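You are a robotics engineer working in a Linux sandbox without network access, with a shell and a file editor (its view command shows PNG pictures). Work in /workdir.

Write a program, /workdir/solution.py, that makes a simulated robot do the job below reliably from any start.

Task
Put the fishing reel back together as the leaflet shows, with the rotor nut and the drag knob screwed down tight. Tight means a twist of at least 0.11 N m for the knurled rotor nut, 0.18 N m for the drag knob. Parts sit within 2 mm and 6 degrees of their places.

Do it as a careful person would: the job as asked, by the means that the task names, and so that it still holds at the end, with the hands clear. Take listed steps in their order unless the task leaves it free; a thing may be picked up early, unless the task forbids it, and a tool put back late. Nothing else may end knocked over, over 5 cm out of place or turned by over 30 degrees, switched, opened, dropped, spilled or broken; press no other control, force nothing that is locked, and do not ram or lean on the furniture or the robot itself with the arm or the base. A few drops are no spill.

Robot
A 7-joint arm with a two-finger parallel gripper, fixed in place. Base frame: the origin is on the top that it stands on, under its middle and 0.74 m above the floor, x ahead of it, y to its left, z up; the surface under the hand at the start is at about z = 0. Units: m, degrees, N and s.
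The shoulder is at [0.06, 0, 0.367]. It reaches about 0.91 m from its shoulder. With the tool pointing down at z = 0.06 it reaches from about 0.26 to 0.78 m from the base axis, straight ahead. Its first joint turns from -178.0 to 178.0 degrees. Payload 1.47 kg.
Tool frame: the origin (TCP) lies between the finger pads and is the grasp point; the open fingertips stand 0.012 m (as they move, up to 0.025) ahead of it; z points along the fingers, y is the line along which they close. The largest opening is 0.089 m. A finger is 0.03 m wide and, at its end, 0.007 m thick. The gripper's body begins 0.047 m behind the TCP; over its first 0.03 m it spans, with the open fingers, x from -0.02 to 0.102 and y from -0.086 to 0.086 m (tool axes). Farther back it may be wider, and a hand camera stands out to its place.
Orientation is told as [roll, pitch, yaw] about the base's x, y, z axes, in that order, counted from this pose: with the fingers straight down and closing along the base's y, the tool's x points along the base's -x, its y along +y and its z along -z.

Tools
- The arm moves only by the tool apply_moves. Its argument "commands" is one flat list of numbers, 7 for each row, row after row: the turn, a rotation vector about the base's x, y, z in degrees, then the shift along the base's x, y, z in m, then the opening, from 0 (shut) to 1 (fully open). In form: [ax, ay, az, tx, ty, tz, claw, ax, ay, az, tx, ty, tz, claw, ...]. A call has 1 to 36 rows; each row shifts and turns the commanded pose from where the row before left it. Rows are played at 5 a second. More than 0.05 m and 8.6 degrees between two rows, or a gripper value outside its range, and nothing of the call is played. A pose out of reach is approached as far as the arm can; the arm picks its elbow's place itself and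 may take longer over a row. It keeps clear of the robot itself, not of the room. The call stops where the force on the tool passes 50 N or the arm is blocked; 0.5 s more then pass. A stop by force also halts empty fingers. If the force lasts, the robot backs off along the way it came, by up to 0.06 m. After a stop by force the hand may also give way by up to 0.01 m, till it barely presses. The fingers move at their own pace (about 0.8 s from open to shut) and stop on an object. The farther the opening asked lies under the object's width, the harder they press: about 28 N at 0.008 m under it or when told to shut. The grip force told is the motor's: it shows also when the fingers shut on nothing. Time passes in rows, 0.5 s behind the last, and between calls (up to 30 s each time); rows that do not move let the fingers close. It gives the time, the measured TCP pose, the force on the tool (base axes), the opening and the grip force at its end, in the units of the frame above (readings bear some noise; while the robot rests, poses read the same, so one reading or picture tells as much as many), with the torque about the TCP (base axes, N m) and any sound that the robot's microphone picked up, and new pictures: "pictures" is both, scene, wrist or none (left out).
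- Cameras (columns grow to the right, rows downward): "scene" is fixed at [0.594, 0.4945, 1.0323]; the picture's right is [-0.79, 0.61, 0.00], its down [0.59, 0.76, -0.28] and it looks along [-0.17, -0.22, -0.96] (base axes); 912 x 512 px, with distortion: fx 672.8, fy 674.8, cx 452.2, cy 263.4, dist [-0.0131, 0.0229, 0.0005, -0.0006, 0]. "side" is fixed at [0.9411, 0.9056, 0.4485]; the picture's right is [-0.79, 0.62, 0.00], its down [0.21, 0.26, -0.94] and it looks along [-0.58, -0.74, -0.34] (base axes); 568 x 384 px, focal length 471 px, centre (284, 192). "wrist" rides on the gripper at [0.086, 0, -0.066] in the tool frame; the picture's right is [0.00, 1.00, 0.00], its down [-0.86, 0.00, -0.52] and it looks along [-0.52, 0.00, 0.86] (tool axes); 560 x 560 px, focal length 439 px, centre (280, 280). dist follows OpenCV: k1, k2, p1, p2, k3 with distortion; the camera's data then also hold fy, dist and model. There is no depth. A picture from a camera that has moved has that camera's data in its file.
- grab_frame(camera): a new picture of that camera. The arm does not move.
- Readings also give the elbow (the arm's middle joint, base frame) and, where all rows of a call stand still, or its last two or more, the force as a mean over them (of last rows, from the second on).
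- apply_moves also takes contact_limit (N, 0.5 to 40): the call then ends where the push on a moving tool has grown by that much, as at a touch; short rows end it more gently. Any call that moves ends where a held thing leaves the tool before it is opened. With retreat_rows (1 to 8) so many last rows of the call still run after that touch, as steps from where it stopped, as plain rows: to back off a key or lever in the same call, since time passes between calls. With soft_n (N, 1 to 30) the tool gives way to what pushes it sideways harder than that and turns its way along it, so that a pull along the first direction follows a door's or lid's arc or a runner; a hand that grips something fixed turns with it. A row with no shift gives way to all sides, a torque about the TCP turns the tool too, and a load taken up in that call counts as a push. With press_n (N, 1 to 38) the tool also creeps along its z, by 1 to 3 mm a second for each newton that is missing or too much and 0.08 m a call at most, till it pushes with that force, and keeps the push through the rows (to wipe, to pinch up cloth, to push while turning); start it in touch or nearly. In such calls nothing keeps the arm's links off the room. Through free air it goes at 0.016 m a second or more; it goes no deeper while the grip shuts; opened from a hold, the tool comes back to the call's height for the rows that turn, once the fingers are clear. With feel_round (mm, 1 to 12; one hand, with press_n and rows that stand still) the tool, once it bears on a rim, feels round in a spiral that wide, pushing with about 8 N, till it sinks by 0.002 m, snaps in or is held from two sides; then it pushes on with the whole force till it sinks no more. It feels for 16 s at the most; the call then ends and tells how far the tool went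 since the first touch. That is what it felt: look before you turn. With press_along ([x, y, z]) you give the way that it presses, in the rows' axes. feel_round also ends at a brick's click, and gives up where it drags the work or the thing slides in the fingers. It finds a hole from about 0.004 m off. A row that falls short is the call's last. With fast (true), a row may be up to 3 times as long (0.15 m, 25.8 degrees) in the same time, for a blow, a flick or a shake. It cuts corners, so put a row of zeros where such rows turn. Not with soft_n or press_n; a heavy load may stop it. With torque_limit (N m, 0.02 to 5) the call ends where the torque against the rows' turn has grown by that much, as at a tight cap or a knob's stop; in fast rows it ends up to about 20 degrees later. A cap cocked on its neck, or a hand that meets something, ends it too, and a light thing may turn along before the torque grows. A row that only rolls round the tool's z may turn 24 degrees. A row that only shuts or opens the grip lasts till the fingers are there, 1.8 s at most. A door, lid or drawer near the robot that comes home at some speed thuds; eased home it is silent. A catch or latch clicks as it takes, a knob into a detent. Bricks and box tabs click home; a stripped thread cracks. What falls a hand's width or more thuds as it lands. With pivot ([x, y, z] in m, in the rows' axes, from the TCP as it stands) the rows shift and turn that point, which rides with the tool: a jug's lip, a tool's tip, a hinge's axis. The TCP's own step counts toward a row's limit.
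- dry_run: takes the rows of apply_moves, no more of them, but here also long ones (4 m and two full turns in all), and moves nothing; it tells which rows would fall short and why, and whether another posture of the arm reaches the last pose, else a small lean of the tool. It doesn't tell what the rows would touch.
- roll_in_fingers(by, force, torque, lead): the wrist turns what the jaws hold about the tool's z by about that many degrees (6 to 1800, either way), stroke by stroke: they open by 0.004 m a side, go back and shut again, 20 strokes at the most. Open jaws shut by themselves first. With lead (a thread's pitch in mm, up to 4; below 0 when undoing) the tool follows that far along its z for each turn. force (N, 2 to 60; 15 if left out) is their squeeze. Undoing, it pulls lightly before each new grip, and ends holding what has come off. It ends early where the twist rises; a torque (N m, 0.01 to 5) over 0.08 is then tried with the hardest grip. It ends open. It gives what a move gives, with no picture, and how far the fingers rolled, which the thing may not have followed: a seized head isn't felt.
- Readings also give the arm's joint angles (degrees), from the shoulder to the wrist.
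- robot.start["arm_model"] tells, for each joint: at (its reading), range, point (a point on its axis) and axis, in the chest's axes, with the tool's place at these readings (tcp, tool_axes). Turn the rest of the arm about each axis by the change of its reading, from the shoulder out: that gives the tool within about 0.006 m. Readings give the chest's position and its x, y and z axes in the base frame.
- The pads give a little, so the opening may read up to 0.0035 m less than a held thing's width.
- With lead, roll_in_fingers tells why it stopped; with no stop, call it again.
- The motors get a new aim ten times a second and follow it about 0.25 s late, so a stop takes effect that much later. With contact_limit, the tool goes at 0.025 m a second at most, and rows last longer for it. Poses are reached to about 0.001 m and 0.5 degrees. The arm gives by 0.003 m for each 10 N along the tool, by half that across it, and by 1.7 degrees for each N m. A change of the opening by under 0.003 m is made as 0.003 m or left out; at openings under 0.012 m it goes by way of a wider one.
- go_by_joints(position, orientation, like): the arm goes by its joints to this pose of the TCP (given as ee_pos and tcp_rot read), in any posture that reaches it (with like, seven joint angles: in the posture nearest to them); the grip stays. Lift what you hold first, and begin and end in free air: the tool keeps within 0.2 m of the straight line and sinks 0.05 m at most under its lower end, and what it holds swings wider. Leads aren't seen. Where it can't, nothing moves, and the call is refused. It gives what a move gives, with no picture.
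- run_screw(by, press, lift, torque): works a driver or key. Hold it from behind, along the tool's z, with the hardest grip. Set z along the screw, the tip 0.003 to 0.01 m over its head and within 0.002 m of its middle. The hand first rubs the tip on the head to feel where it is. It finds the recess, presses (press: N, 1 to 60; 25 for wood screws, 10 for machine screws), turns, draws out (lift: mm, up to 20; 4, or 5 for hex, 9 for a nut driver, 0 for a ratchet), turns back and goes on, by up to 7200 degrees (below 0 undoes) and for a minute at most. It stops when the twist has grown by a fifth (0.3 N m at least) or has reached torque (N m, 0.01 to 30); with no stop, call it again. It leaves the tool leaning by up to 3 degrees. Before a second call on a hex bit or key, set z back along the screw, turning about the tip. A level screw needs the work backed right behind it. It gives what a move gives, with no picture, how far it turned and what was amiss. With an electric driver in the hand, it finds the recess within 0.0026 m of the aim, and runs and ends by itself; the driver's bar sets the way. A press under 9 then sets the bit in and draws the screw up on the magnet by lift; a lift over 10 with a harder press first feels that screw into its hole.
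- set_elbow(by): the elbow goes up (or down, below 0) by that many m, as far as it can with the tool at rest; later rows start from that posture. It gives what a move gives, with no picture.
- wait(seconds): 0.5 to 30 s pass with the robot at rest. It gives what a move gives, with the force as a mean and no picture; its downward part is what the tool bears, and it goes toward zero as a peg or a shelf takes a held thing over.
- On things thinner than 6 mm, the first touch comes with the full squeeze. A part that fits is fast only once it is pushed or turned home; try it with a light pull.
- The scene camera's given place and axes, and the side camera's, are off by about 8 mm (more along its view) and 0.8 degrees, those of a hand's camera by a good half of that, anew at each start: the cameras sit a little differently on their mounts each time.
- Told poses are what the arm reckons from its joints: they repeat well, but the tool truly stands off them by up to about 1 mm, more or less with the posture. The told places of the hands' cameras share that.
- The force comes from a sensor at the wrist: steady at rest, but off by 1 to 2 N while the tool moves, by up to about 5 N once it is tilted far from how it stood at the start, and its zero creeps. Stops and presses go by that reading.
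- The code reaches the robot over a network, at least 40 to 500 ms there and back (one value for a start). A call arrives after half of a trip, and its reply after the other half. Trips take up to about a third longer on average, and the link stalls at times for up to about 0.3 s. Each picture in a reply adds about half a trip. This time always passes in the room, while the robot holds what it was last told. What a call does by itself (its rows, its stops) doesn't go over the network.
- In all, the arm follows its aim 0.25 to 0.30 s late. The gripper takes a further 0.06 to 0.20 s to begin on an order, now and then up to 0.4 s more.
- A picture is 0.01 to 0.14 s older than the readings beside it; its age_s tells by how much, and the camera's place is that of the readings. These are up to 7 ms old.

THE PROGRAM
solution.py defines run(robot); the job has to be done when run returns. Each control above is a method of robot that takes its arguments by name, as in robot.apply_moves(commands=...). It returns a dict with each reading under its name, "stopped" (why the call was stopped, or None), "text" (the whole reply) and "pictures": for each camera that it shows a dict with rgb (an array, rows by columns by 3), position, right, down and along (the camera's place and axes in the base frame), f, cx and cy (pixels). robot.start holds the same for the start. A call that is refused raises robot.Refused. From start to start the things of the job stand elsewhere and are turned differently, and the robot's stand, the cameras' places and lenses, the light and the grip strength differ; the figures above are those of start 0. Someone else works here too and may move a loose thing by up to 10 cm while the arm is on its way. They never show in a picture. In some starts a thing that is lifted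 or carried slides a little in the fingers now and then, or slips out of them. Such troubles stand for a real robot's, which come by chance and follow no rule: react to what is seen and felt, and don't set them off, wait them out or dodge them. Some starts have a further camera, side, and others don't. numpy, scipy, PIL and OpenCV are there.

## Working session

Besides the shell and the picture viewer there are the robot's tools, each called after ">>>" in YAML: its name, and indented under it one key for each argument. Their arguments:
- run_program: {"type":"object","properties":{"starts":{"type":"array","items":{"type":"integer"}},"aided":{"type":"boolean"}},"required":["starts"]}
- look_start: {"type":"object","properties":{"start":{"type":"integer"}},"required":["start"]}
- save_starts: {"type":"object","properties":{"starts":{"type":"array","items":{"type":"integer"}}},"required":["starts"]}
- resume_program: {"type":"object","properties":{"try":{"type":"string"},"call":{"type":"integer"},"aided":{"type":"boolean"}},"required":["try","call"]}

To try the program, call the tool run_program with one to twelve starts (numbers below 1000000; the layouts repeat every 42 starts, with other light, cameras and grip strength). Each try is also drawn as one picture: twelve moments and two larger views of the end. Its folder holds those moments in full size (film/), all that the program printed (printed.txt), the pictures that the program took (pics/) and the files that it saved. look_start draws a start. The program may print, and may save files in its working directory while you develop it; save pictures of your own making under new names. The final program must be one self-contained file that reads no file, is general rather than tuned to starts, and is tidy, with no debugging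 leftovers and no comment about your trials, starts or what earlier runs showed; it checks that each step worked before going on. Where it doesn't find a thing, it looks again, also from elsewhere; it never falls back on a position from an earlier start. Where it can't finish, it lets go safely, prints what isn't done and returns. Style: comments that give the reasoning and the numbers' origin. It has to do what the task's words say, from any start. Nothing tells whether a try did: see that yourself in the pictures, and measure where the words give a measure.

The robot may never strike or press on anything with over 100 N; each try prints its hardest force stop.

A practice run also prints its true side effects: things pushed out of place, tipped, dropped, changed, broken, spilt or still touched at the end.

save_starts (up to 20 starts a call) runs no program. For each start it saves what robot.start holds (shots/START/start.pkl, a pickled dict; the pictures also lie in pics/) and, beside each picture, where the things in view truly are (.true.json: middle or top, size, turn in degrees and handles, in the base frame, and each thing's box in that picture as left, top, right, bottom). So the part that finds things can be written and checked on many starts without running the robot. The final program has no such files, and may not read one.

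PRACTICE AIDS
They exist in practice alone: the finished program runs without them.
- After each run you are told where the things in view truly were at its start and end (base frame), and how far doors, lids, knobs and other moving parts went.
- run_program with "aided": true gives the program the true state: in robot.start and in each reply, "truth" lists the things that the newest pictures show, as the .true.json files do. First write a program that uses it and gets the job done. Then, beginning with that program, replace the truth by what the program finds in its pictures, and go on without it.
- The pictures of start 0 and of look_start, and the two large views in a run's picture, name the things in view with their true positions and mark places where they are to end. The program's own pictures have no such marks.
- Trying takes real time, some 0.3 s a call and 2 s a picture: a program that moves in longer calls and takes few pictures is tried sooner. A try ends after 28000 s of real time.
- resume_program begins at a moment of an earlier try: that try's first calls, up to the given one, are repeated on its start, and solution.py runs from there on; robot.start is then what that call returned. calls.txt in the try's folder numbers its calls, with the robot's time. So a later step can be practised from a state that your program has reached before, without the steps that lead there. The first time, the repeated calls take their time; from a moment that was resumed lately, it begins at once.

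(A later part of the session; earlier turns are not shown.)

```bash
cd /workdir && cat src/30_vision.py src/35_edges.py
```

```text
# ------------------------------------------------------------------ pictures

# Each colour as (middle, spread) of a pixel's lightness, redness and blueness: logarithms
# against the bench's own green, which takes out the light and the camera's colour cast.
COLOURS = {
    'green': ((-0.15, 0.00, 0.00), (0.45, 0.035, 0.05)),
    'white': ((0.35, 0.16, 0.11), (0.30, 0.04, 0.05)),
    'steel': ((0.05, 0.18, 0.12), (0.50, 0.05, 0.06)),
    'plate': ((-0.62, 0.12, 0.18), (0.22, 0.04, 0.05)),
    'black': ((-1.30, 0.13, 0.14), (0.25, 0.05, 0.07)),
    'blue': ((-0.85, -0.07, 0.45), (0.45, 0.07, 0.13)),
    'gold': ((-0.60, 0.36, -0.66), (0.55, 0.10, 0.17)),
    'wood': ((-0.50, 0.43, -0.20), (0.35, 0.06, 0.07)),
    'red': ((-0.42, 0.85, 0.02), (0.35, 0.13, 0.08))}


class View:
    """A picture with its camera. mount corrects the camera's told place; screens
    are things known to stand in front of the lens, such as the fingers."""

    def __init__(self, picture, mount=Pose(), screens=()):
        self.f = np.array([picture['f'], picture.get('fy', picture['f'])], float)
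        self.c = np.array([picture['cx'], picture['cy']], float) - 0.5
        rgb = np.ascontiguousarray(picture['rgb'])
        if picture.get('dist') is not None:
            K = np.array([[self.f[0], 0, self.c[0]], [0, self.f[1], self.c[1]], [0, 0, 1]])
            rgb = cv2.undistort(rgb, K, np.array(picture['dist'], float))
        self.rgb = np.float32(rgb)
        self.size = np.array(rgb.shape[1::-1])
        axes = np.array([picture['right'], picture['down'], picture['along']]).T
        self.told = Pose(picture['position'], Rotation.from_matrix(axes).as_matrix())
        self.camera = self.told @ mount
        self.screens = list(screens)
        self.tones, self.tints = None, {}

    def project(self, points):
        local = self.camera.into(points)
        return local[..., :2] / np.maximum(local[..., 2:], 1e-3) * self.f + self.c

    def rays(self, pixels):
        ways = np.c_[(pixels - self.c) / self.f, np.ones(len(pixels))] @ self.camera.R.T
        return ways / np.linalg.norm(ways, axis=1)[:, None]

    def on_level(self, pixel, z):
        """Where a pixel's ray comes down to height z."""
        way = self.rays(pixel[None])[0]
        return self.camera.p + way * (z - self.camera.p[2]) / min(way[2], -1e-3)

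    def inside(self, pixels, border=0):
        return ((pixels >= border) & (pixels <= self.size - 1 - border)).all(-1)

    def tint(self, colour, pixels):
        """How well these pixels fit a colour, from 0 to 1."""
        if self.tones is None:
            logs = np.log(cv2.GaussianBlur(self.rgb, (0, 0), 0.7) + 10)
            r, g, b = logs[::4, ::4].reshape(-1, 3).T
            bench = (g - r > 0.08) & (g > b) & (g > 4)
            logs -= np.median([r[bench], g[bench], b[bench]], axis=1) if bench.sum() > 100 else (4.8, 5.0, 4.85)
            self.tones = np.dstack([logs.mean(2), logs[..., 0] - logs[..., 1], logs[..., 2] - logs[..., 1]])
        if colour not in self.tints:
            middle, spread = np.float32(COLOURS[colour])
            self.tints[colour] = 1 / (1 + (((self.tones - middle) / spread) ** 2).sum(2) ** 2 / 36)
        return read(self.tints[colour], pixels)


def read(image, pixels):
    return cv2.remap(image, np.float32(pixels), None, cv2.INTER_LINEAR)


def square_grid(reach, count):
    steps = np.linspace(-reach, reach, count)
    return np.stack(np.meshgrid(steps, steps), -1).reshape(-1, 2)


# ------------------------------------------------------------------ finding things by colour

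def match(view, model, pose, around, reach=0.0):
    """Slide a model up to reach from pose, keeping its height, to where the picture shows its
    colours best, and those of the things around it outside its outline. Gives (score, pose)."""
    eye, middle = view.camera.p, pose.out(model.middle)
    depth = view.camera.into(middle)[2]
    if depth < 0.03:
        return 0.0, pose
    centre, scale, count = view.project(middle), view.f[0] / depth, 36
    pixels = centre + square_grid(1.3 * (model.radius + 3 * MM) * scale, count)
    ways = view.rays(pixels)
    own, colour = first_hit([(model, pose)], eye, ways)
    other, other_colour = first_hit(around + ON_BENCH, eye, ways)
    outline = np.isfinite(own).reshape(count, count)
    rim = ndimage.binary_dilation(outline, iterations=4) & ~ndimage.binary_dilation(outline)
    free = np.isinf(first_hit(view.screens, eye, ways)[0]) & view.inside(pixels)
    body, rim = free & (own < other), free & rim.ravel()
    if body.sum() < 0.25 * outline.sum() or body.sum() < 8:
        return 0.0, pose
    shifts = square_grid(reach * scale, 11 if reach else 1)
    total, weights = np.zeros(len(shifts)), 0.0
    for part, colours in ((body, colour), (rim, other_colour)):
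        for name in set(colours[part]) - {''}:
            group = pixels[part & (colours == name)]
            total += len(group) ** 0.7 * np.log(view.tint(name, group + shifts[:, None]).mean(1) + 0.03)
            weights += len(group) ** 0.7
    best = np.argmax(total - 1e-3 * np.linalg.norm(shifts, axis=1))
    score = np.exp(total[best] / weights) * (body.sum() / outline.sum()) ** 0.25
    return float(score), pose.shifted(view.on_level(centre + shifts[best], middle[2]) - middle)


def best_match(view, model, pose, around, reach, swing=180):
    """match over the headings within swing degrees of the pose's; coarse, then fine."""
    swing = min(swing, model.period_at(pose) / 2)
    for step, span in ((15, swing), (4, min(swing, 12)), (1.5, min(swing, 3))):
        turned = [pose.turned(about_z(by), model.middle) for by in step * np.arange(-(span // step), span // step + 1)]
        score, pose = max((match(view, model, p, around, reach) for p in turned), key=lambda m: m[0])
        reach /= 2.5
        if score < 0.2:
            break
    return score, pose


def evidence(view, model, pose, around):
    """How much better the picture's colours fit with a thing in it than without, from -1 to 1."""
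    eye, middle, others = view.camera.p, pose.out(model.middle), around + view.screens + ON_BENCH
    pixels = view.project(middle) + square_grid(model.radius * view.f[0] / norm(middle - eye), 36)
    pixels = pixels[view.inside(pixels)]
    sights = [first_hit(things, eye, view.rays(pixels))[1] for things in (others + [(model, pose)], others)]
    differ = (sights[0] != sights[1]) & (sights[0] != '') & (sights[1] != '')
    fits = [sum(view.tint(name, pixels[None, differ & (sight == name)]).sum() for name in set(sight[differ])) for sight in sights]
    return (fits[0] - fits[1]) / max(1, differ.sum())


def patches(view, model, centre, reach, around, most):
    """The middles (pixels) of patches of a thing's own colour and about its size, best first, from a
    map of centre's level within reach of it. The things around must not explain a patch, but
    should explain most of what lies round it, which rules out the floor and the leaflet's drawings."""
    size = min(model.radius, 0.04)
    count = 2 * int(reach / (size / 4)) + 1
    pixels = view.project(centre + np.c_[square_grid(reach, count), np.zeros(count ** 2)])
    inside, expected = view.inside(pixels), np.full(count ** 2, '', 'U5')
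    expected[inside] = first_hit(around + view.screens + ON_BENCH, view.camera.p, view.rays(pixels[inside]))[1]
    grid, expected = pixels.reshape(count, count, 2), expected.reshape(count, count)
    explained = np.full((count, count), 0.3, np.float32)
    for name in set(expected.ravel()) - {''}:
        explained = np.where(expected == name, view.tint(name, grid), explained)
    own = view.tint(model.colour, grid) * (1 - explained)
    patch = cv2.GaussianBlur(own, (0, 0), 2) - cv2.GaussianBlur(own, (0, 0), 6)
    explained, away = cv2.GaussianBlur(explained, (0, 0), 1.5), 7 * model.radius / size
    sides = [ndimage.shift(explained, away * about_z(by)[0, :2], order=0, cval=0.3) for by in range(0, 360, 45)]
    patch *= np.minimum(1, 2 * np.sort(sides, axis=0)[2:4].mean(0) + 0.05)
    peaks = np.flatnonzero((patch == ndimage.maximum_filter(patch, 7)) & (patch > 0.015))
    return pixels[peaks[np.argsort(-patch.ravel()[peaks])[:most]]]


def search(view, model, centre, reach, around, most=5, fallen=False):
    """Likely poses of a thing within reach of centre: (score, pose), best first. It stands
    upright on the bench, unless it has fallen: then it may lie any way up on any flat top."""
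    turns = [np.eye(3)] + [about_y(tilt) @ about_z(-side) for tilt, side in (LYING[model] if fallen else ())]
    found = []
    for pixel in patches(view, model, centre, reach, around, most):
        for R, level in itertools.product(turns, LEVELS if fallen else (0.0,)):
            middle = view.on_level(pixel, level - ((model.corners - model.middle) @ R[2]).min())
            if 0 < gap(around + ON_BENCH, np.array([[*middle[:2], level + 0.5 * MM]])) < 4 * MM:
                found.append(best_match(view, model, Pose(middle - R @ model.middle, R), around, 0.5 * model.radius))
    return sorted(found, key=lambda m: -m[0])


def find_leaflet(views, reel):
    """The leaflet stands behind the rod stub: try its lower and side edges on a grid of poses
    there, for white paper just inside them and none just outside."""
    frame = LEAFLET.solids[0].frame
    edges = [((0, y), (1, 0)) for y in np.linspace(-0.2, 0.2, 15)]
    edges += [((-x, 0.21 * side), (0, side)) for x in np.linspace(0.01, 0.3, 12) for side in (-1, 1)]
    at, outward = (np.c_[part, np.zeros(len(edges))] for part in zip(*edges))
    shifts = (square_grid(0.2, 67) - (0.3, 0))
    shifts = np.c_[shifts, np.zeros(len(shifts))][shifts[:, 0] > -0.32]
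    best = (-1.0, None)
    for yaw in range(-27, 28, 2):
        turned = reel @ upright((0, 0, 0), yaw)
        inner, outer = ((turned @ frame).out(at + by * outward) + (shifts @ reel.R.T)[:, None] for by in (-0.007, 0.007))
        score = sum((view.tint('white', view.project(inner)) * view.inside(view.project(outer))
                     * (1 - view.tint('white', view.project(outer)))).mean(1) for view in views)
        if score.max() > best[0]:
            best = (score.max(), Pose(reel.out(shifts[score.argmax()]), turned.R))
    return best[1]


# ------------------------------------------------------------------ measuring things by their edges

def outline(view, model, pose, around):
    """The model's edge points that the camera should see: places, pixels and the edges' normals there."""
    eye = view.camera.p
    points, ways = map(np.vstack, zip(*(solid.edges(pose.into(eye)) for solid in model.solids)))
    points, ways = pose.out(points), ways @ pose.R.T
    far = np.linalg.norm(points - eye, axis=1)
    sights = (points - eye) / far[:, None]
    pixels = view.project(points)
    seen = view.inside(pixels, 6) & (first_hit([(model, pose)] + around + view.screens, eye, sights)[0] > far - MM)
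    points, pixels = points[seen], pixels[seen]
    along = view.project(points + 0.1 * MM * ways[seen]) - pixels
    return points, pixels, along[:, ::-1] * (1, -1) / (np.linalg.norm(along, axis=1)[:, None] + 1e-9)


def contrast(view, pixels, normals, offsets):
    """Change of colour over one pixel across the edges, at these offsets (half a pixel apart) from them.
    It is taken against the local brightness, so that dark things count too; grain alone gives about 1."""
    offsets = np.r_[offsets[0] - 0.5, offsets, offsets[-1] + 0.5]
    across = pixels[:, None] + offsets[:, None] * normals[:, None]
    along = (normals[:, ::-1] * (1, -1))[:, None]
    profile = sum(cv2.remap(view.rgb, np.float32(across + k * along), None, cv2.INTER_CUBIC,
                            borderMode=cv2.BORDER_REPLICATE) for k in (-2, -1, 0, 1, 2)) / 5
    change = np.linalg.norm(profile[:, 2:] - profile[:, :-2], axis=2)
    return change / (1.5 + 0.02 * profile.mean((1, 2))[:, None])


def snap(view, model, pose, around, reach, turns=(0,)):
    """Shift a pose by up to reach pixels, and turn it, to where its whole outline lies on edges.
    Gives (score, pose)."""
    middle = pose.out(model.middle)
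    shifts, offsets = square_grid(reach, 2 * reach + 1), np.arange(-1.5 * reach, 1.5 * reach + 0.1, 0.5)
    best = (0.0, pose)
    for by in turns:
        turned = pose.turned(about_z(by), model.middle)
        _, pixels, normals = outline(view, model, turned, around)
        if len(pixels) < 8:
            continue
        strength = np.tanh(ndimage.maximum_filter1d(contrast(view, pixels, normals, offsets), 3) / 6)
        column = np.rint(2 * (normals @ shifts.T - offsets[0])).astype(int)
        score = np.take_along_axis(strength, column, 1).mean(0) - 0.002 * np.linalg.norm(shifts, axis=1)
        if score.max() > best[0]:
            moved = view.on_level(view.project(middle) + shifts[score.argmax()], middle[2])
            best = (score.max(), turned.shifted(moved - middle))
    return best


def edge_pairs(view, model, pose, around, reach):
    """Pair the model's edge points (own frame) with the picture's edges within reach pixels; with normals and weights."""
    points, pixels, normals = outline(view, model, pose, around)
    if not len(points):
        return points, pixels, normals, np.zeros(0)
    offsets = np.arange(-reach - 0.5, reach + 0.6, 0.5)
    strength = contrast(view, pixels, normals, offsets)
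    before, here, after = strength[:, :-2], strength[:, 1:-1], strength[:, 2:]
    peaks = here * ((here >= before) & (here > after))
    pick = np.arange(len(points)), np.argmax(np.sqrt(peaks) * np.exp(-(offsets[1:-1] / reach) ** 2), axis=1)
    between = np.clip(0.5 * (before - after)[pick] / ((before - 2 * here + after)[pick] - 1e-6), -1, 1)
    found = pixels + (offsets[1:-1][pick[1]] + 0.5 * between)[:, None] * normals
    return pose.into(points), found, normals, np.clip((peaks[pick] - 1.2) / 3, 0, 1)


def fit(views, model, pose, around, play, axes=np.eye(3), starts=None, mount=None):
    """Least-squares fit of a pose to the edges in some views. play says how far it may be off along
    and about axes (mm, degrees); starts are the poses that each view by itself suggests. With mount,
    the hand camera's seat is fitted as well. Gives the pose, the share of edges met, and the mount."""
    units = np.repeat([MM, np.radians(1)], 3)
    spread = np.r_[units * play, units * np.repeat([5, 0.6], 3) * (mount is not None)] + 1e-9
    so_far, starts, misses = np.zeros(12), starts or [pose] * len(views), np.zeros(0)
    for reach in (5, 3, 2, 1.5):
        pairs = [edge_pairs(view, model, start, around, reach) for view, start in zip(views, starts)]
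        weights = np.concatenate([pair[3] for pair in pairs])
        if len(weights) < 8:
            return pose, 0.0, mount
        for tolerance in (4 * reach, reach / 2, reach / 4, reach / 4):
            middle, rows, misses = pose.out(model.middle), [], []
            for view, (own, found, normals, _) in zip(views, pairs):
                points = pose.out(own)
                local = view.camera.into(points)
                slope = normals * view.f / local[:, 2:]
                slope = np.c_[slope, -(slope * local[:, :2]).sum(1) / local[:, 2]]
                outer = slope @ view.camera.R.T
                rows.append(np.c_[outer @ axes, np.cross(points - middle, outer) @ axes, -slope, np.cross(slope, local)])
                misses.append(((found - view.project(points)) * normals).sum(1))
            rows, misses = np.vstack(rows) * spread, np.concatenate(misses)
            trust = weights / (1 + (misses / tolerance) ** 2)
            step = np.linalg.solve(rows.T * trust @ rows + np.eye(12), rows.T @ (trust * misses) - so_far)
            so_far += step
            step = step * spread
            pose = pose.turned(turn(axes @ step[3:6]), model.middle).shifted(axes @ step[:3])
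            if mount is not None:
                mount = mount @ Pose(step[6:9], turn(step[9:]))
                for view in views:
                    view.camera = view.told @ mount
        starts = [pose] * len(views)
    return pose, float(np.mean((np.abs(misses) < 1) & (weights > 0.3))), mount


def merit(views, model, pose, around, share):
    """How sure a fit is: the mean of the colours' score and the share of edges met. A thing
    that is there gives 0.7 to 1, a shadow or another thing 0.55 at most."""
    return (np.mean([match(view, model, pose, around)[0] for view in views]) + share) / 2


def measure(view, model, pose, around, reach):
    """Shift and turn a thing, on its level, to where one picture shows it: (merit, pose).
    Glare can fool the colours, so the edges are also tried from the given pose."""
    period, found = model.period_at(pose), []
    turns = np.arange(-90, 90, 4) if period == 180 else np.arange(-6, 7, 2) if period else (0,)
    for start in (pose, best_match(view, model, pose, around, reach, swing=12)[1]):
        start = snap(view, model, start, around, 6, turns)[1]
        fitted, share, _ = fit([view], model, start, around, (4, 4, 0, 0, 0, 4 * bool(period)))
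        found.append((merit([view], model, fitted, around, share), fitted))
    return max(found, key=lambda m: m[0])


def locate(views, model, guess, around):
    """The pose of a fallen thing from pictures taken from different sides: (merit, pose).
    It lies as the guess has it, or else leans on something, at any height."""
    starts = [measure(view, model, guess, around, 0.015)[1] for view in views]
    pose, share, _ = fit(views, model, starts[-1], around, (5, 5, 0.3, 0, 0, 6 * bool(model.period_at(guess))), starts=starts)
    found = [(merit(views, model, pose, around, share), pose)]
    snaps = [snap(view, model, Pose(start.p, pose.R), around, 4) for view, start in zip(views, starts)]
    for step, axis in itertools.product((14, 7), np.eye(3)):
        tipped = [[snap(view, model, start.turned(turn(axis * np.radians(by)), model.middle), around, 4)
                   for view, (_, start) in zip(views, snaps)] for by in (-step, step)]
        snaps = max([snaps] + tipped, key=lambda pair: sum(score for score, _ in pair))
    pose, share, _ = fit(views, model, snaps[-1][1], around, (8,) * 6, starts=[start for _, start in snaps])
    found.append((merit(views, model, pose, around, share) - 0.04, pose))
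    return max(found, key=lambda m: m[0])


def in_hand(view, model, pose, around, tool):
    """The pose of a part between the pads. One picture tells little along its line of sight, so that is settled
    by what is likely: the part lies about as it was taken (the more the hand leant, the farther the pads may have
    pushed it along), or else it has slid, more likely down than up, and tipped. Far slides are tried last."""
    astray, axes = min(1.4, 0.3 + 0.04 * (180 - tool.tilt)), about_z(heading(tool.R[:, 1]) - 90)      # mm
    for slides in (itertools.product((0,), np.arange(-6, 13, 1.5), (0, -3, 3, -7, 7, -12, 12)),
                   itertools.product(range(-12, 13, 2), range(-8, 17, 2), range(-20, 21, 5))):
        tries = []
        for along, down, tip in slides:
            guess = pose.turned(turn(tool.R[:, 1] * np.radians(tip)), model.middle).shifted(axes @ (along, 0, -down) * MM)
            score, snapped = snap(view, model, snap(view, model, guess, around, int(1 + 12 * astray))[1], around, 2)
            slid = bool(along or down or tip)
            doubt = 0.04 * slid + 0.02 * (down < 0) + 0.004 * abs(tip) + 0.003 * (norm(snapped.p - guess.p) / MM / astray) ** 2
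            tries.append((score - doubt, slid, guess, snapped))
        _, slid, guess, snapped = max(tries, key=lambda t: t[0])
        play = (astray, 0.15, 1.5 if slid else 0.15, 0, slid, bool(model.period))
        seen, share, _ = fit([view], model, guess, around, play, axes, [snapped])
        if share > 0.45:
            return seen
    return pose
```

```bash
cd /workdir && cat src/40_arm.py
```

```text
# ------------------------------------------------------------------ the arm and its hand

FULL = 0.0889                               # widest opening
DOWN = np.diag([-1.0, 1.0, -1.0])           # the tool's axes when it reads [0, 0, 0]
LENS = np.array([0.086, 0.0, -0.066])       # the hand camera's place and line of sight in the tool's frame
SIGHT = np.array([-0.517, 0.0, 0.856])


class Trouble(Exception):
    """A step didn't work out; the job looks again and may try once more."""


class Stuck(Trouble):
    """A trouble that another try would not mend."""


def tool_at(p, yaw, lean=0.0):
    """The tool, pointing down. The camera looks toward the heading yaw, the fingers close
    across it, and lean tips them about their closing line toward the camera's side."""
    return Pose(p, about_z(yaw) @ about_y(lean) @ DOWN)


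def yaw_of(tool):
    return heading(tool.R[:, 1]) - 90.0


def fingertip(opening):
    """How far the fingertips stand ahead of the TCP: they swing on 55 mm links, 12 mm ahead when open."""
    across = 0.035465 - (FULL - opening) / 2
    return np.sqrt(0.055 ** 2 - across ** 2) - 0.03004


@functools.lru_cache
def hand_balls(opening):
    """The hand as balls in the tool's frame: (centres, radii). The fingertips' corners are exact."""
    half, tip = opening / 2 / MM, fingertip(opening) / MM
    finger = [(x, half + y, tip, 0) for x in (-15.5, -8, 0, 8, 15.5) for y in (0, 7)]
    finger += [(x, half + 3.5, tip - z, 3.5) for x in (-12, -6, 0, 6, 12) for z in (4, 11, 18, 26, 35)]
    finger += [(x, half + 10, tip - z, 4) for x in (-5, 5) for z in (15, 23, 31, 39)]
    finger += [(0, half + y, tip - z, 10) for y, z in ((8, 46), (20, 58), (32, 74), (32, 88))]
    finger += [(0, 24, -75, 28), (0, 15, -105, 36), (0, 15, -135, 38), (0, 50, -165, 18)]       # the body
    finger += [(x, y, -87, 5) for x in (-53, -43) for y in (4.5, 13.5)] + [(-46, 7, -104, 16)]   # the box on its back
    balls = np.array(finger + [(x, -y, z, r) for x, y, z, r in finger]
                     + [(0, 0, -170, 45), (0, 0, -205, 48), (90, 0, -75, 21), (72, 0, -92, 15), (54, 0, -108, 15)])
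    return balls[:, :3] * MM, balls[:, 3] * MM


def finger_screen(opening):
    """The fingers as the hand camera sees them, a little too big."""
    half, tip = opening / 2 / MM, fingertip(opening) / MM
    return Model('fingers', 'black', (0, 0, -20), 110, 0, [
        Block(x, (side * (half + y0), side * (half + y1)), (tip - z0, tip - z1), 'black') for side in (-1, 1)
        for x, y0, y1, z0, z1 in (((-16.5, 16.5), -0.5, 9, 42, -1), ((-11, 11), 7, 16, 45, 8), ((-10, 10), 0, 45, 80, 38))])


class Arm:
    """Moves and readings. Rows are steps from the last commanded pose, so that pose (aim) is
    kept here; stepping from the measured one would add the joints' scatter each time."""

    def __init__(self, robot):
        self.robot, self.reading = robot, robot.start
        self.aim, self.opening = self.pose, FULL
        chain, chest = robot.start['arm_model'], np.array(robot.start['chest position'])
        self.zero, self.limits = np.array(chain['at']), np.array(chain['range'])
        self.points, self.axes = np.array(chain['point']) + chest, np.array(chain['axis'])
        self.axes /= np.linalg.norm(self.axes, axis=1)[:, None]
        self.tool = Pose(chain['tcp'] + chest, Rotation.from_matrix(np.array(chain['tool_axes']).T).as_matrix())
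        self.foot = self.points[0] * (1, 1, 0)

    @property
    def pose(self):
        R = Rotation.from_euler('xyz', self.reading['tcp_rot'], degrees=True).as_matrix()
        return Pose(self.reading['ee_pos'], R @ DOWN)

    @property
    def width(self):
        return self.reading['gripper_width']

    @property
    def joints(self):
        return np.array(self.reading['joint angles'])

    def easy_yaw(self, p):
        """The yaw at which the last joint stands in the middle of its range."""
        return heading(p - self.foot) + 180.0

    def twist(self, tool):
        return wrap(yaw_of(tool) - self.easy_yaw(tool.p))

    def in_reach(self, origin, axes):
        """A quick test before posture: the sixth joint, 0.247 m behind the TCP and 0.076 m
        to its side, has to come within 0.645 m of the shoulder."""
        to_wrist = origin - 0.247 * axes[:, 2] - self.points[1] * UP - self.foot
        along = to_wrist @ axes[:, 2]
        return np.hypot(along, np.sqrt(to_wrist @ to_wrist - along ** 2) - 0.076) < 0.645

    def chain(self, joints):
        """The tool's pose, and a point on and the direction of each joint's axis."""
        link, points, axes = Pose(), [], []
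        for point, axis, by in zip(self.points, self.axes, np.radians(joints - self.zero)):
            points.append(link.out(point))
            axes.append(link.R @ axis)
            R = turn(axis * by)
            link = link @ Pose(point - R @ point, R)
        return link @ self.tool, np.array(points), np.array(axes)

    def solve(self, tool, joints, free, spare):
        """Move the free joints by the least that brings the tool to a pose, as the robot itself does. None unless
        they keep spare degrees off their ends and off the full stretch, where the fourth stands at 23."""
        for _ in range(25):
            now, points, axes = self.chain(joints)
            miss = np.r_[tool.p - now.p, 0.3 * rotvec_of(tool.R @ now.R.T)]
            if norm(miss) < 0.3 * MM:
                inside = (joints > self.limits[:, 0] + spare).all() and (joints < self.limits[:, 1] - spare).all()
                return joints if inside and joints[3] > 29 + 2 * spare else None
            slope = np.vstack([np.cross(axes, now.p - points).T, 0.3 * axes.T]) * free
            step = np.degrees(slope.T @ np.linalg.solve(slope @ slope.T + 1e-4 * np.eye(6), miss))
            joints = joints + step * min(1.0, 25 / np.abs(step).max())
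        return None

    def posture(self, tool, spare=4):
        """Joint angles for a pose with the elbow up and the wrist well off a flip (the fifth at 90), or None."""
        guess = np.array([heading(tool.p - self.foot), 20, 0, 110, 0, 50, -self.twist(tool)])
        joints = self.solve(tool, guess, np.arange(7) != 2, spare)
        return joints if joints is not None and abs(joints[4]) < 80 - 3 * spare else None

    def link_balls(self, joints):
        """The forearm and the wrist as balls."""
        points = self.chain(joints)[1]
        return np.vstack([np.linspace(points[3], points[4], 7), points[6]]), np.array([0.075] * 6 + [0.06] * 2)

    def line(self, start, goal, step, turn_step=8.0, arc=False):
        """Poses on the way to goal, straight or else on an arc round the base. The tool's tilt, and its turn about
        itself, change evenly as seen from the arm's own plane: so the last joint goes the way round that it can."""
        def attitude(tool):
            R = about_z(-self.easy_yaw(tool.p)) @ tool.R @ DOWN
            tilt = np.cross(UP, R[:, 2])
            tilt *= np.arctan2(norm(tilt), R[2, 2]) / (norm(tilt) + 1e-12)
            return np.r_[tilt, heading(turn(-tilt) @ R[:, 0])]

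        def at(share):
            p = self.foot + about_z(share * sweep) @ ((1 - share) * (start.p - self.foot) + share * unswept)
            now = (1 - share) * first + share * last
            return Pose(p, about_z(self.easy_yaw(p)) @ turn(now[:3]) @ about_z(now[3]) @ DOWN)

        first, last = attitude(start), attitude(goal)
        sweep = (self.easy_yaw(goal.p) - self.easy_yaw(start.p)) * arc
        unswept, count = about_z(-sweep) @ (goal.p - self.foot), 1 + int(abs(last[3] - first[3]) // 90)
        while True:
            poses = [at(share) for share in np.linspace(0, 1, count + 1)]
            most = max(max(np.degrees(norm(rotvec_of(b.R @ a.R.T))) / turn_step, norm(b.p - a.p) / step)
                       for a, b in zip(poses, poses[1:]))
            if most <= 1:
                return poses[1:]
            count = max(count + 1, int(count * most))

    def play(self, poses, pictures=None, **options):
        """Go through these poses, one to a row. Gives why the arm stopped early, or None."""
        for first in range(0, len(poses), 36):
            path, rows = [self.aim], []
            for pose in poses[first:first + 36]:
                # The robot rounds each row, so what is rounded off goes into the next one.
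                spin = np.degrees(rotvec_of(pose.R @ path[-1].R.T)).round(2)
                shift = (pose.p - path[-1].p).round(4)
                rows.append([*spin, *shift, self.opening / FULL])
                path.append(Pose(path[-1].p + shift, turn(np.radians(spin)) @ path[-1].R))
            if pictures and first + 36 >= len(poses):
                options['pictures'] = pictures
            self.reading = self.robot.apply_moves(commands=[float(x) for row in rows for x in row], **options)
            now, stopped = self.pose, self.reading['stopped']
            self.aim = self.reached(path, now) if stopped else path[-1]
            if norm(now.p - self.aim.p) > 3 * MM or norm(rotvec_of(now.R @ self.aim.R.T)) > 0.04:
                self.aim = now
                return stopped or 'the arm fell short'
            if stopped:
                return stopped
        return None

    @staticmethod
    def reached(path, now):
        """The point of a path where a stopped call has left the commanded pose: the one nearest to the tool."""
        def step(a, b):
            return np.r_[b.p - a.p, 0.1 * rotvec_of(b.R @ a.R.T)]

        spots = []
        for a, b in zip(path, path[1:]):
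            way = step(a, b)
            way *= np.clip(step(a, now) @ way / (way @ way + 1e-12), 0, 1)
            spots.append(Pose(a.p + way[:3], turn(10 * way[3:]) @ a.R))
        return min(spots, key=lambda spot: norm(step(spot, now)))

    @staticmethod
    def must(stopped):
        """For moves that nothing should stop."""
        if stopped:
            raise Trouble(stopped)

    def move(self, goal, step=0.03, **options):
        return self.play(self.line(self.aim, goal, step), **options)

    def touch(self, goal, limit=3):
        """Move to a pose, or until the tool meets something. The last 8 mm, where that is
        expected, go at 0.008 m/s, since a hard thing met any faster gives a sharp knock."""
        way = goal.p - self.aim.p
        near = goal.shifted(-way * min(1.0, 8 * MM / (norm(way) + 1e-9)))
        return self.play(self.line(self.aim, near, 0.005) + self.line(near, goal, 0.00165), contact_limit=limit)

    def set_jaws(self, opening):
        self.opening = float(np.clip(opening, 0.0, FULL))
        return self.play([self.aim] * 2)

    def swing(self, goal):
        """Go to a pose by the joints, into the posture with the elbow up. An elbow that stands
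        far out to the side comes up in stages, else the hand would dip on the way."""
        start, end, origin = self.joints, self.posture(goal), self.pose.p
        count = 0 if end is None else 1 + int(abs(start[2]) // 40)
        for stage in range(1, count + 1):
            like = start + (end - start) * stage / count
            via = goal
            if stage < count:
                via = tool_at(origin + (goal.p - origin) * stage / count, yaw_of(self.chain(like)[0]))
            angles = Rotation.from_matrix(via.R @ DOWN).as_euler('xyz', degrees=True)
            try:
                self.reading = self.robot.go_by_joints(position=via.p.tolist(), orientation=angles.tolist(),
                                                       like=like.tolist())
            except self.robot.Refused:
                continue
        self.aim = goal if norm(self.pose.p - goal.p) < 3 * MM else self.pose
```

```bash
cd /workdir && cat src/50_plan.py
```

```text
# ------------------------------------------------------------------ planning

HOVER = 0.11        # this far back from a grasp, the thing is in the middle of the picture, 0.2 m from the lens
ROOM = 1.5 * MM     # least gap between the hand and other things: three times the arm's scatter
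POISED = 6 * MM     # the fingertips stop this far over a part before they feel for it
LEANS = range(-40, 73, 8)   # beyond these the camera, or the box on the hand's back, comes down to the bench
FLIP = turn([np.pi, 0, 0])


def hand_gaps(things, origins, axes, opening):
    """The hand's least gap to things, for each of many poses."""
    centres, radii = hand_balls(opening)
    return gaps(things, centres @ np.swapaxes(axes, -1, -2) + np.asarray(origins)[..., None, :], radii).min(-1)


def tried(tool, failed):
    """Whether a tool pose is much like one of those that have failed."""
    return any(norm(tool.p - other.p) < 0.02 and norm(rotvec_of(tool.R @ other.R.T)) < 0.4 for other in failed)


class Grasp:
    """A planned hold on a part at pose. way leads back out from it. With feel, the fingertips
    go down until they touch what the part lies on. A direct grasp can take it on to the shaft."""

    def __init__(self, part, pose, grip, tool, feel):
        self.part, self.pose, self.grip, self.tool, self.feel = part, pose, grip, tool, feel
        self.held = tool.inverse() @ pose
        self.opening, self.way, self.direct = FULL, UP, True

    def follow(self, seen):
        """Move with the part to where a closer look has shown it."""
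        spin = about_z(wrap(seen.yaw - self.pose.yaw) if self.grip.yaws else 0.0)
        self.tool = Pose(seen.p + spin @ (self.tool.p - self.pose.p), spin @ self.tool.R)
        self.pose, self.held, self.way = seen, self.tool.inverse() @ seen, spin @ self.way


class Planner:
    """Chooses grasps and ways among the things whose poses are in places."""

    def __init__(self, arm, places):
        self.arm, self.places = arm, places

    def around(self, *but):
        return [(model, pose) for model, pose in self.places.items() if model not in but]

    def obstacles(self, *but):
        return self.around(*but) + ON_BENCH + [(WALL, self.places[LEAFLET])]

    def passable(self, tool, opening, things, way=np.zeros(3), room=ROOM, spare=4):
        """Whether the arm reaches a pose and can go on by way from there, keeping room from things."""
        steps = np.linspace(0, 1, int(norm(way) / 0.008) + 2)[:, None] * way
        if hand_gaps(things, tool.p + steps, tool.R, opening).min() < room:
            return False
        postures = (self.arm.posture(tool.shifted(step), spare) for step in steps[[0, -1]])
        return all(joints is not None and gap(things, *self.arm.link_balls(joints)) > room for joints in postures)

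    def shapes(self, part, pose):
        """The ways to take a part between the pads: (cost, pose, grip, tool's origin, tool's axes, feel).
        Leaning lengthens the reach; holding the part off the pads' middle gets them past a
        neighbour, or their corner off the bench."""
        for rank, grip in enumerate(GRIPS[part]):
            tip, point = fingertip(grip.width), pose.out(UP * grip.level)
            holds = [(abs(lean) + abs(offset) + 3 * (grip.bites[0] - bite) / MM, lean, offset, bite, False)
                     for lean in LEANS for offset in (0, 5, -5, 8, -8, 11, -11) for bite in grip.bites
                     if abs(offset) + bite / MM * abs(np.sin(np.radians(lean))) < 12.5]
            if grip.level < 2 * MM and pose.tilt < 8:
                # A washer on a flat top needs all the depth there is; no corner may stand more than 0.7 mm lower.
                holds += [(30 + abs(lean) + abs(offset), lean, offset, -0.7 * MM - abs(lean) * 0.08 * MM, True)
                          for lean, offset in [(0, offset) for offset in (0, 5, -5, 8, -8, 11, -11)] + [(8, -11), (-8, 11)]]
            for yaw in grip.yaws or range(0, 360, 15):
                closing = pose.R @ about_z(yaw)[:, 1]
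                roll = np.degrees(np.arcsin(np.clip(closing[2], -1, 1)))
                if abs(roll) > 35:
                    continue
                level = about_z(heading(closing) - 90) @ turn([np.radians(roll), 0, 0])
                axes = {lean: level @ about_y(lean) @ DOWN for lean in LEANS}
                extra = 25 * rank + 1.5 * abs(roll) + abs(wrap(heading(closing) - 90 - self.arm.easy_yaw(point))) / 30
                for cost, lean, offset, bite, feel in holds:
                    yield cost + extra, pose, grip, point - axes[lean] @ (offset * MM, 0, tip - bite), axes[lean], feel

    def grasps(self, part):
        """The grasps at which the hand has room, open and shut: (cost, grasp), cheapest first."""
        pose, things = self.places[part], self.around(part)
        poses = [pose, pose.turned(pose.R @ FLIP @ pose.R.T, part.middle)] if part in TWO_SIDED else [pose]
        shapes = [shape for lying in poses if lying.tilt < 125 or part not in TWO_SIDED
                  for shape in self.shapes(part, lying) if self.arm.in_reach(shape[3], shape[4])]
        shapes.sort(key=lambda shape: shape[0])
        middle, queue, order = pose.out(part.middle), [], itertools.count()
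        for first in range(0, len(shapes), 300):
            for grip in GRIPS[part]:
                batch = [shape for shape in shapes[first:first + 300] if shape[2] is grip]
                if not batch:
                    continue
                costs, lyings, _, origins, axes, feels = map(np.array, zip(*batch))
                sights = origins + axes @ (LENS - HOVER * UP) - middle
                far = np.linalg.norm(sights, axis=1)
                costs = costs + 15 * (first_hit(things, middle, sights / far[:, None])[0] < far)
                shut = hand_gaps(things + ON_BENCH, origins, axes, grip.width)
                for slack, extra in ((grip.slack, 0), (2.5 * MM, 6)):
                    opening = min(FULL, grip.width + 2 * slack)
                    room = hand_gaps(things, origins, axes, opening)
                    fits = np.minimum.reduce([room, shut, hand_gaps([(part, pose)] + ON_BENCH, origins, axes, opening)]) >= ROOM
                    for i in np.flatnonzero(fits):
                        grasp = Grasp(part, lyings[i], grip, Pose(origins[i], axes[i]), feels[i])
                        grasp.opening = opening
                        heapq.heappush(queue, (costs[i] + extra + 4 * max(0.0, 4 - room[i] / MM), next(order), grasp))
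            while queue and (first + 300 >= len(shapes) or queue[0][0] <= shapes[first + 300][0]):
                yield heapq.heappop(queue)[::2]

    def find_way(self, grasp):
        """Whether hand and part can get out, along the fingers or else straight up; sets the grasp's way."""
        things, corners = self.obstacles(grasp.part), grasp.pose.out(grasp.part.corners)
        touching = min(0.0, gap(things, corners)) - MM
        for way in (-grasp.tool.R[:, 2], UP):
            if (gap(things, corners + np.arange(0, HOVER, 0.005)[:, None, None] * way) > touching
                    and self.passable(grasp.tool, grasp.opening, self.obstacles(), HOVER * way, MM)):
                grasp.way = way
                return True
        return False

    def grasp(self, part, failed=()):
        """The best direct grasp, or else the one that can lay the part down flattest, or None.
        Grasps much like the tool poses in failed are passed over."""
        fits, others = {}, []
        for cost, grasp in self.grasps(part):
            if tried(grasp.tool, failed):
                continue
            held = grasp.held
            kind = (grasp.grip, *(held.p / MM).round(), *held.R[:, 0 if part is ROTOR else 2].round(2))
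            if kind not in fits:
                fits[kind] = part is REST or self.release(part, grasp.grip, held), self.laid_down(part, grasp.grip, held)[:1]
            direct, laid = fits[kind]
            if direct and self.find_way(grasp):
                return grasp
            others += [(cost / 4 + more, grasp) for more, pose in laid if not direct and pose.tilt < max(20, grasp.pose.tilt - 45)]
        for _, grasp in sorted(others, key=lambda other: other[0]):
            if self.find_way(grasp):
                grasp.direct = False
                return grasp
        return None

    def release(self, part, grip, held, room=ROOM):
        """The pose, on the shaft, at which to let go of a part that lies in the hand as held: on its
        landing, or as near to it as the fingers can follow. None if they can't get it on the shaft."""
        seat, reel, things = SEATS[part], self.places[REEL], self.obstacles(part)
        opening, best = min(FULL, grip.width + 2 * LET_GO), (np.inf, None)
        goals = [upright(reel.p + UP * seat.engaged, reel.yaw + yaw) for yaw in range(0, 360, 360 if part is ROTOR else 15)]
        tools = [goal @ held.inverse() for goal in goals]
        if tools[0].tilt < 120:
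            return None
        rooms = hand_gaps(things, [tool.p for tool in tools], np.array([tool.R for tool in tools]), opening)
        depths = np.arange(0, seat.engaged - seat.landing + 1e-6, 0.5 * MM)
        for i in sorted(np.flatnonzero(rooms >= room), key=lambda i: abs(self.arm.twist(tools[i]))):
            free = np.minimum.accumulate(hand_gaps(things, tools[i].p - depths[:, None] * UP, tools[i].R, opening)) >= room
            depth = depths[free][-1]
            cost = (depths[-1] - depth) / MM + abs(self.arm.twist(tools[i])) / 40
            rise = UP * (TIP + 0.035 - seat.engaged + depth)
            if cost < best[0] and self.passable(tools[i].raised(-depth), opening, things, rise, room):
                best = (cost, goals[i].raised(-depth))
            if best[0] <= abs(self.arm.twist(tools[i])) / 40:
                break
        return best[1]

    @staticmethod
    def laid_down(part, grip, held):
        """The ways to lay a held part on the bench so that it falls upright or stays as it is, the fingers leaving
        it 8 mm over the bench at most: (cost, its pose over the origin for a tool with yaw 0), the flattest first."""
        options = []
        for lean in LEANS:
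            tool = tool_at((0, 0, 0), 0, lean)
            pose = tool @ held
            lowest = pose.out(part.corners)[:, 2].min()
            centres, radii = hand_balls(grip.width)
            drop = max(0.0, lowest + ROOM - (tool.out(centres)[:, 2] - radii).min())
            settles = pose.tilt < RIGHTING[part] or any(abs(pose.tilt - tilt) < 4.5 for tilt, _ in LYING[part])
            if drop <= 8 * MM and settles:
                options.append((pose.tilt + 2 * drop / MM, pose.shifted(UP * (drop - lowest) - pose.out(part.middle) * (1, 1, 0))))
        return sorted(options, key=lambda option: option[0])

    def lay_down(self, part, grip, held, spots):
        """Tool poses that lay a held part on a free one of spots: near ones first, but well away from
        the bench's front edge, which lies on the reel's side away from the rod stub."""
        things, reel = self.obstacles(part), self.places[REEL]
        spots = [spot for spot in spots if gap(self.around(part), spot[None], 0.06) > 0]
        spots.sort(key=lambda spot: norm(spot - self.arm.aim.p) + 3 * max(0.0, reel.into(spot)[0] + 0.03))
        for (_, laid), spot in itertools.product(self.laid_down(part, grip, held)[:4], spots):
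            for twist in (0, 45, -45, 90, -90, 170):
                tool = upright(spot, self.arm.easy_yaw(spot) + twist) @ laid @ held.inverse()
                if (hand_gaps(self.around(part), tool.p, tool.R, FULL) > 0.012
                        and self.passable(tool, grip.width, things, UP * HOVER, MM)):
                    yield tool
                    break

    def presses(self, part):
        """Where the shut fingertips have room to press on a part: (a point on its top, the tool's poses there)."""
        pose, things = self.places[part], self.obstacles(part)
        middle = pose.out(part.middle)
        # Leaning, they bear with their lower corners.
        tools = [tool_at((0, 0, 0), self.arm.easy_yaw(middle) + twist, lean) @ Pose((np.sign(lean) * 0.015, 0, -fingertip(0)))
                 for lean in sorted(LEANS, key=abs) for twist in sorted(range(-165, 166, 15), key=abs)]
        origins, axes = np.array([tool.p for tool in tools]), np.array([tool.R for tool in tools])
        for eye in middle + np.c_[square_grid(0.8 * part.radius, 7), np.ones(49)]:
            depth = first_hit([(part, pose)], eye, -UP[None])[0][0]
            if np.isfinite(depth):
                top = eye - UP * depth
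                room = np.minimum(hand_gaps(things, origins + top, axes, 0.0),
                                  hand_gaps([(part, pose)], origins + top + POISED * UP, axes, 0.0))
                roomy = [tools[i].shifted(top) for i in np.flatnonzero(room >= ROOM)]
                yield top, [tool for tool in roomy if self.arm.in_reach(tool.p, tool.R)]

    def drags(self, part):
        """The ways to draw a part that can't be grasped into the open, under the shut fingertips:
        (the tool's pose on it, where the tool comes from, the shift, the way out), the most useful first."""
        pose, things, presses = self.places[part], self.obstacles(part), list(self.presses(part))
        middle, corners = pose.out(part.middle), pose.out(part.corners)
        floor, touching = corners[:, 2].min(), min(0.0, gap(things, corners)) - MM

        def awkward(shift):
            there = Pose(middle + shift)
            return 0.7 * norm(self.easier(there).p - there.p) - gap(self.around(part), there.p + np.outer((0, 0.05), UP), 0.06)

        reachable = functools.cache(lambda tool: self.arm.posture(tool) is not None)
        for shift in sorted((far * about_z(by)[0] for by in range(0, 360, 20) for far in (0.06, 0.03)), key=awkward):
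            if gap(things, corners + np.linspace(0, 1, 13)[:, None, None] * shift) < touching:
                continue
            # Pressed behind its middle by about its height times the friction, it doesn't tip.
            presses.sort(key=lambda press: norm((press[0] - middle + 0.4 * (press[0][2] - floor) * shift / norm(shift))[:2]))
            for tool in itertools.islice((tool for _, tools in presses for tool in tools if reachable(tool)), 300):
                ways = (HOVER * UP, -HOVER * tool.R[:, 2], shift) if self.passable(tool, 0.0, things, shift) else ()
                ways_in = [way for way in ways if self.passable(tool.raised(POISED), 0.0, self.obstacles(), way)]
                ways_out = [way for way in ways[:2] if self.passable(tool.shifted(shift), 0.0, things, way)]
                if ways_in and ways_out:
                    yield tool, ways_in[0], shift, ways_out[0]

    def lookouts(self, point, far):
        """Tool poses from which the hand camera sees a point from so far."""
        things = self.obstacles()
        for lean, twist in itertools.product((20, 0, 40, -20), (0, 60, -60, 120, -120, 170)):
            tool = tool_at((0, 0, 0), self.arm.easy_yaw(point) + twist, lean)
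            tool = tool.shifted(point - tool.out(LENS + far * SIGHT))
            sight = (point - tool.out(LENS)) / far
            if (first_hit(things, tool.out(LENS), sight[None])[0][0] > far - 0.012
                    and self.passable(tool, FULL, things, room=0.015, spare=10)):
                yield tool

    def easier(self, tool):
        """The nearest pose that points straight down, well within the arm's reach."""
        out = (tool.p - self.arm.foot) * (1, 1, 0)
        return tool_at(tool.p + out * (np.clip(norm(out), 0.36, 0.6) / norm(out) - 1), yaw_of(tool))

    def route(self, goal, step, load=None):
        """Poses from the present one to goal over the things on the way, or None. load is (model, its
        pose in the tool's frame) for a thing in the hand, which is kept low for as long as it can be."""
        arm, start = self.arm, self.arm.aim
        centres, radii = hand_balls(max(arm.width, arm.opening))
        things = self.obstacles()
        if load:
            things, corners = self.obstacles(load[0]), load[1].out(load[0].corners)
            centres, radii = np.vstack([centres, corners]), np.r_[radii, np.zeros(len(corners))]
        margin = min([0.015] + [gap(things, end.out(centres), radii) - MM for end in (start, goal)])

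        def lowest(tool, floor):
            z = 0.45
            while z > floor:
                spare = gap(things, tool.at_height(z).out(centres), radii) - margin
                if spare < MM:
                    return z
                z -= min(spare, 0.025)
            return floor

        detour = [start, self.easier(start), self.easier(goal), goal]
        best = (-0.02, None)        # the balls that stand for the forearm are bigger than it by about that much
        for corners, floor in itertools.product(([start, goal], detour), (0, 0.2, 0.3)):
            track = [start] + [t for a, b in zip(corners, corners[1:]) for t in arm.line(a, b, 0.6 * step, 7, arc=True)]
            need = np.array([lowest(t, max(floor, min(start.p[2], goal.p[2]) if load else t.p[2])) for t in track])
            need[[0, -1]] = np.maximum(need[[0, -1]], (start.p[2], goal.p[2]))
            need = np.minimum(np.maximum.accumulate(need), np.maximum.accumulate(need[::-1])[::-1])     # no dips
            apart = np.abs(np.subtract.outer(range(len(need)), range(len(need))))
            track = [t.at_height(z) for t, z in zip(track, (need - 0.8 * step * apart).max(1))]         # no steps
            path = arm.line(start, track[0], step) + track[1:] + arm.line(track[-1], goal, step)
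            joints, room = arm.joints, 0.0
            for tool in path:
                joints = arm.solve(tool, joints, 1, 0) if gap(things, tool.out(centres), radii) >= margin - MM else None
                if joints is None or abs(joints[4]) > 100:
                    break
                room = min(room, gap(things, *arm.link_balls(joints)))
            else:
                if room == 0:
                    return path
                best = max(best, (room, path), key=lambda option: option[0])
        return best[1]
```

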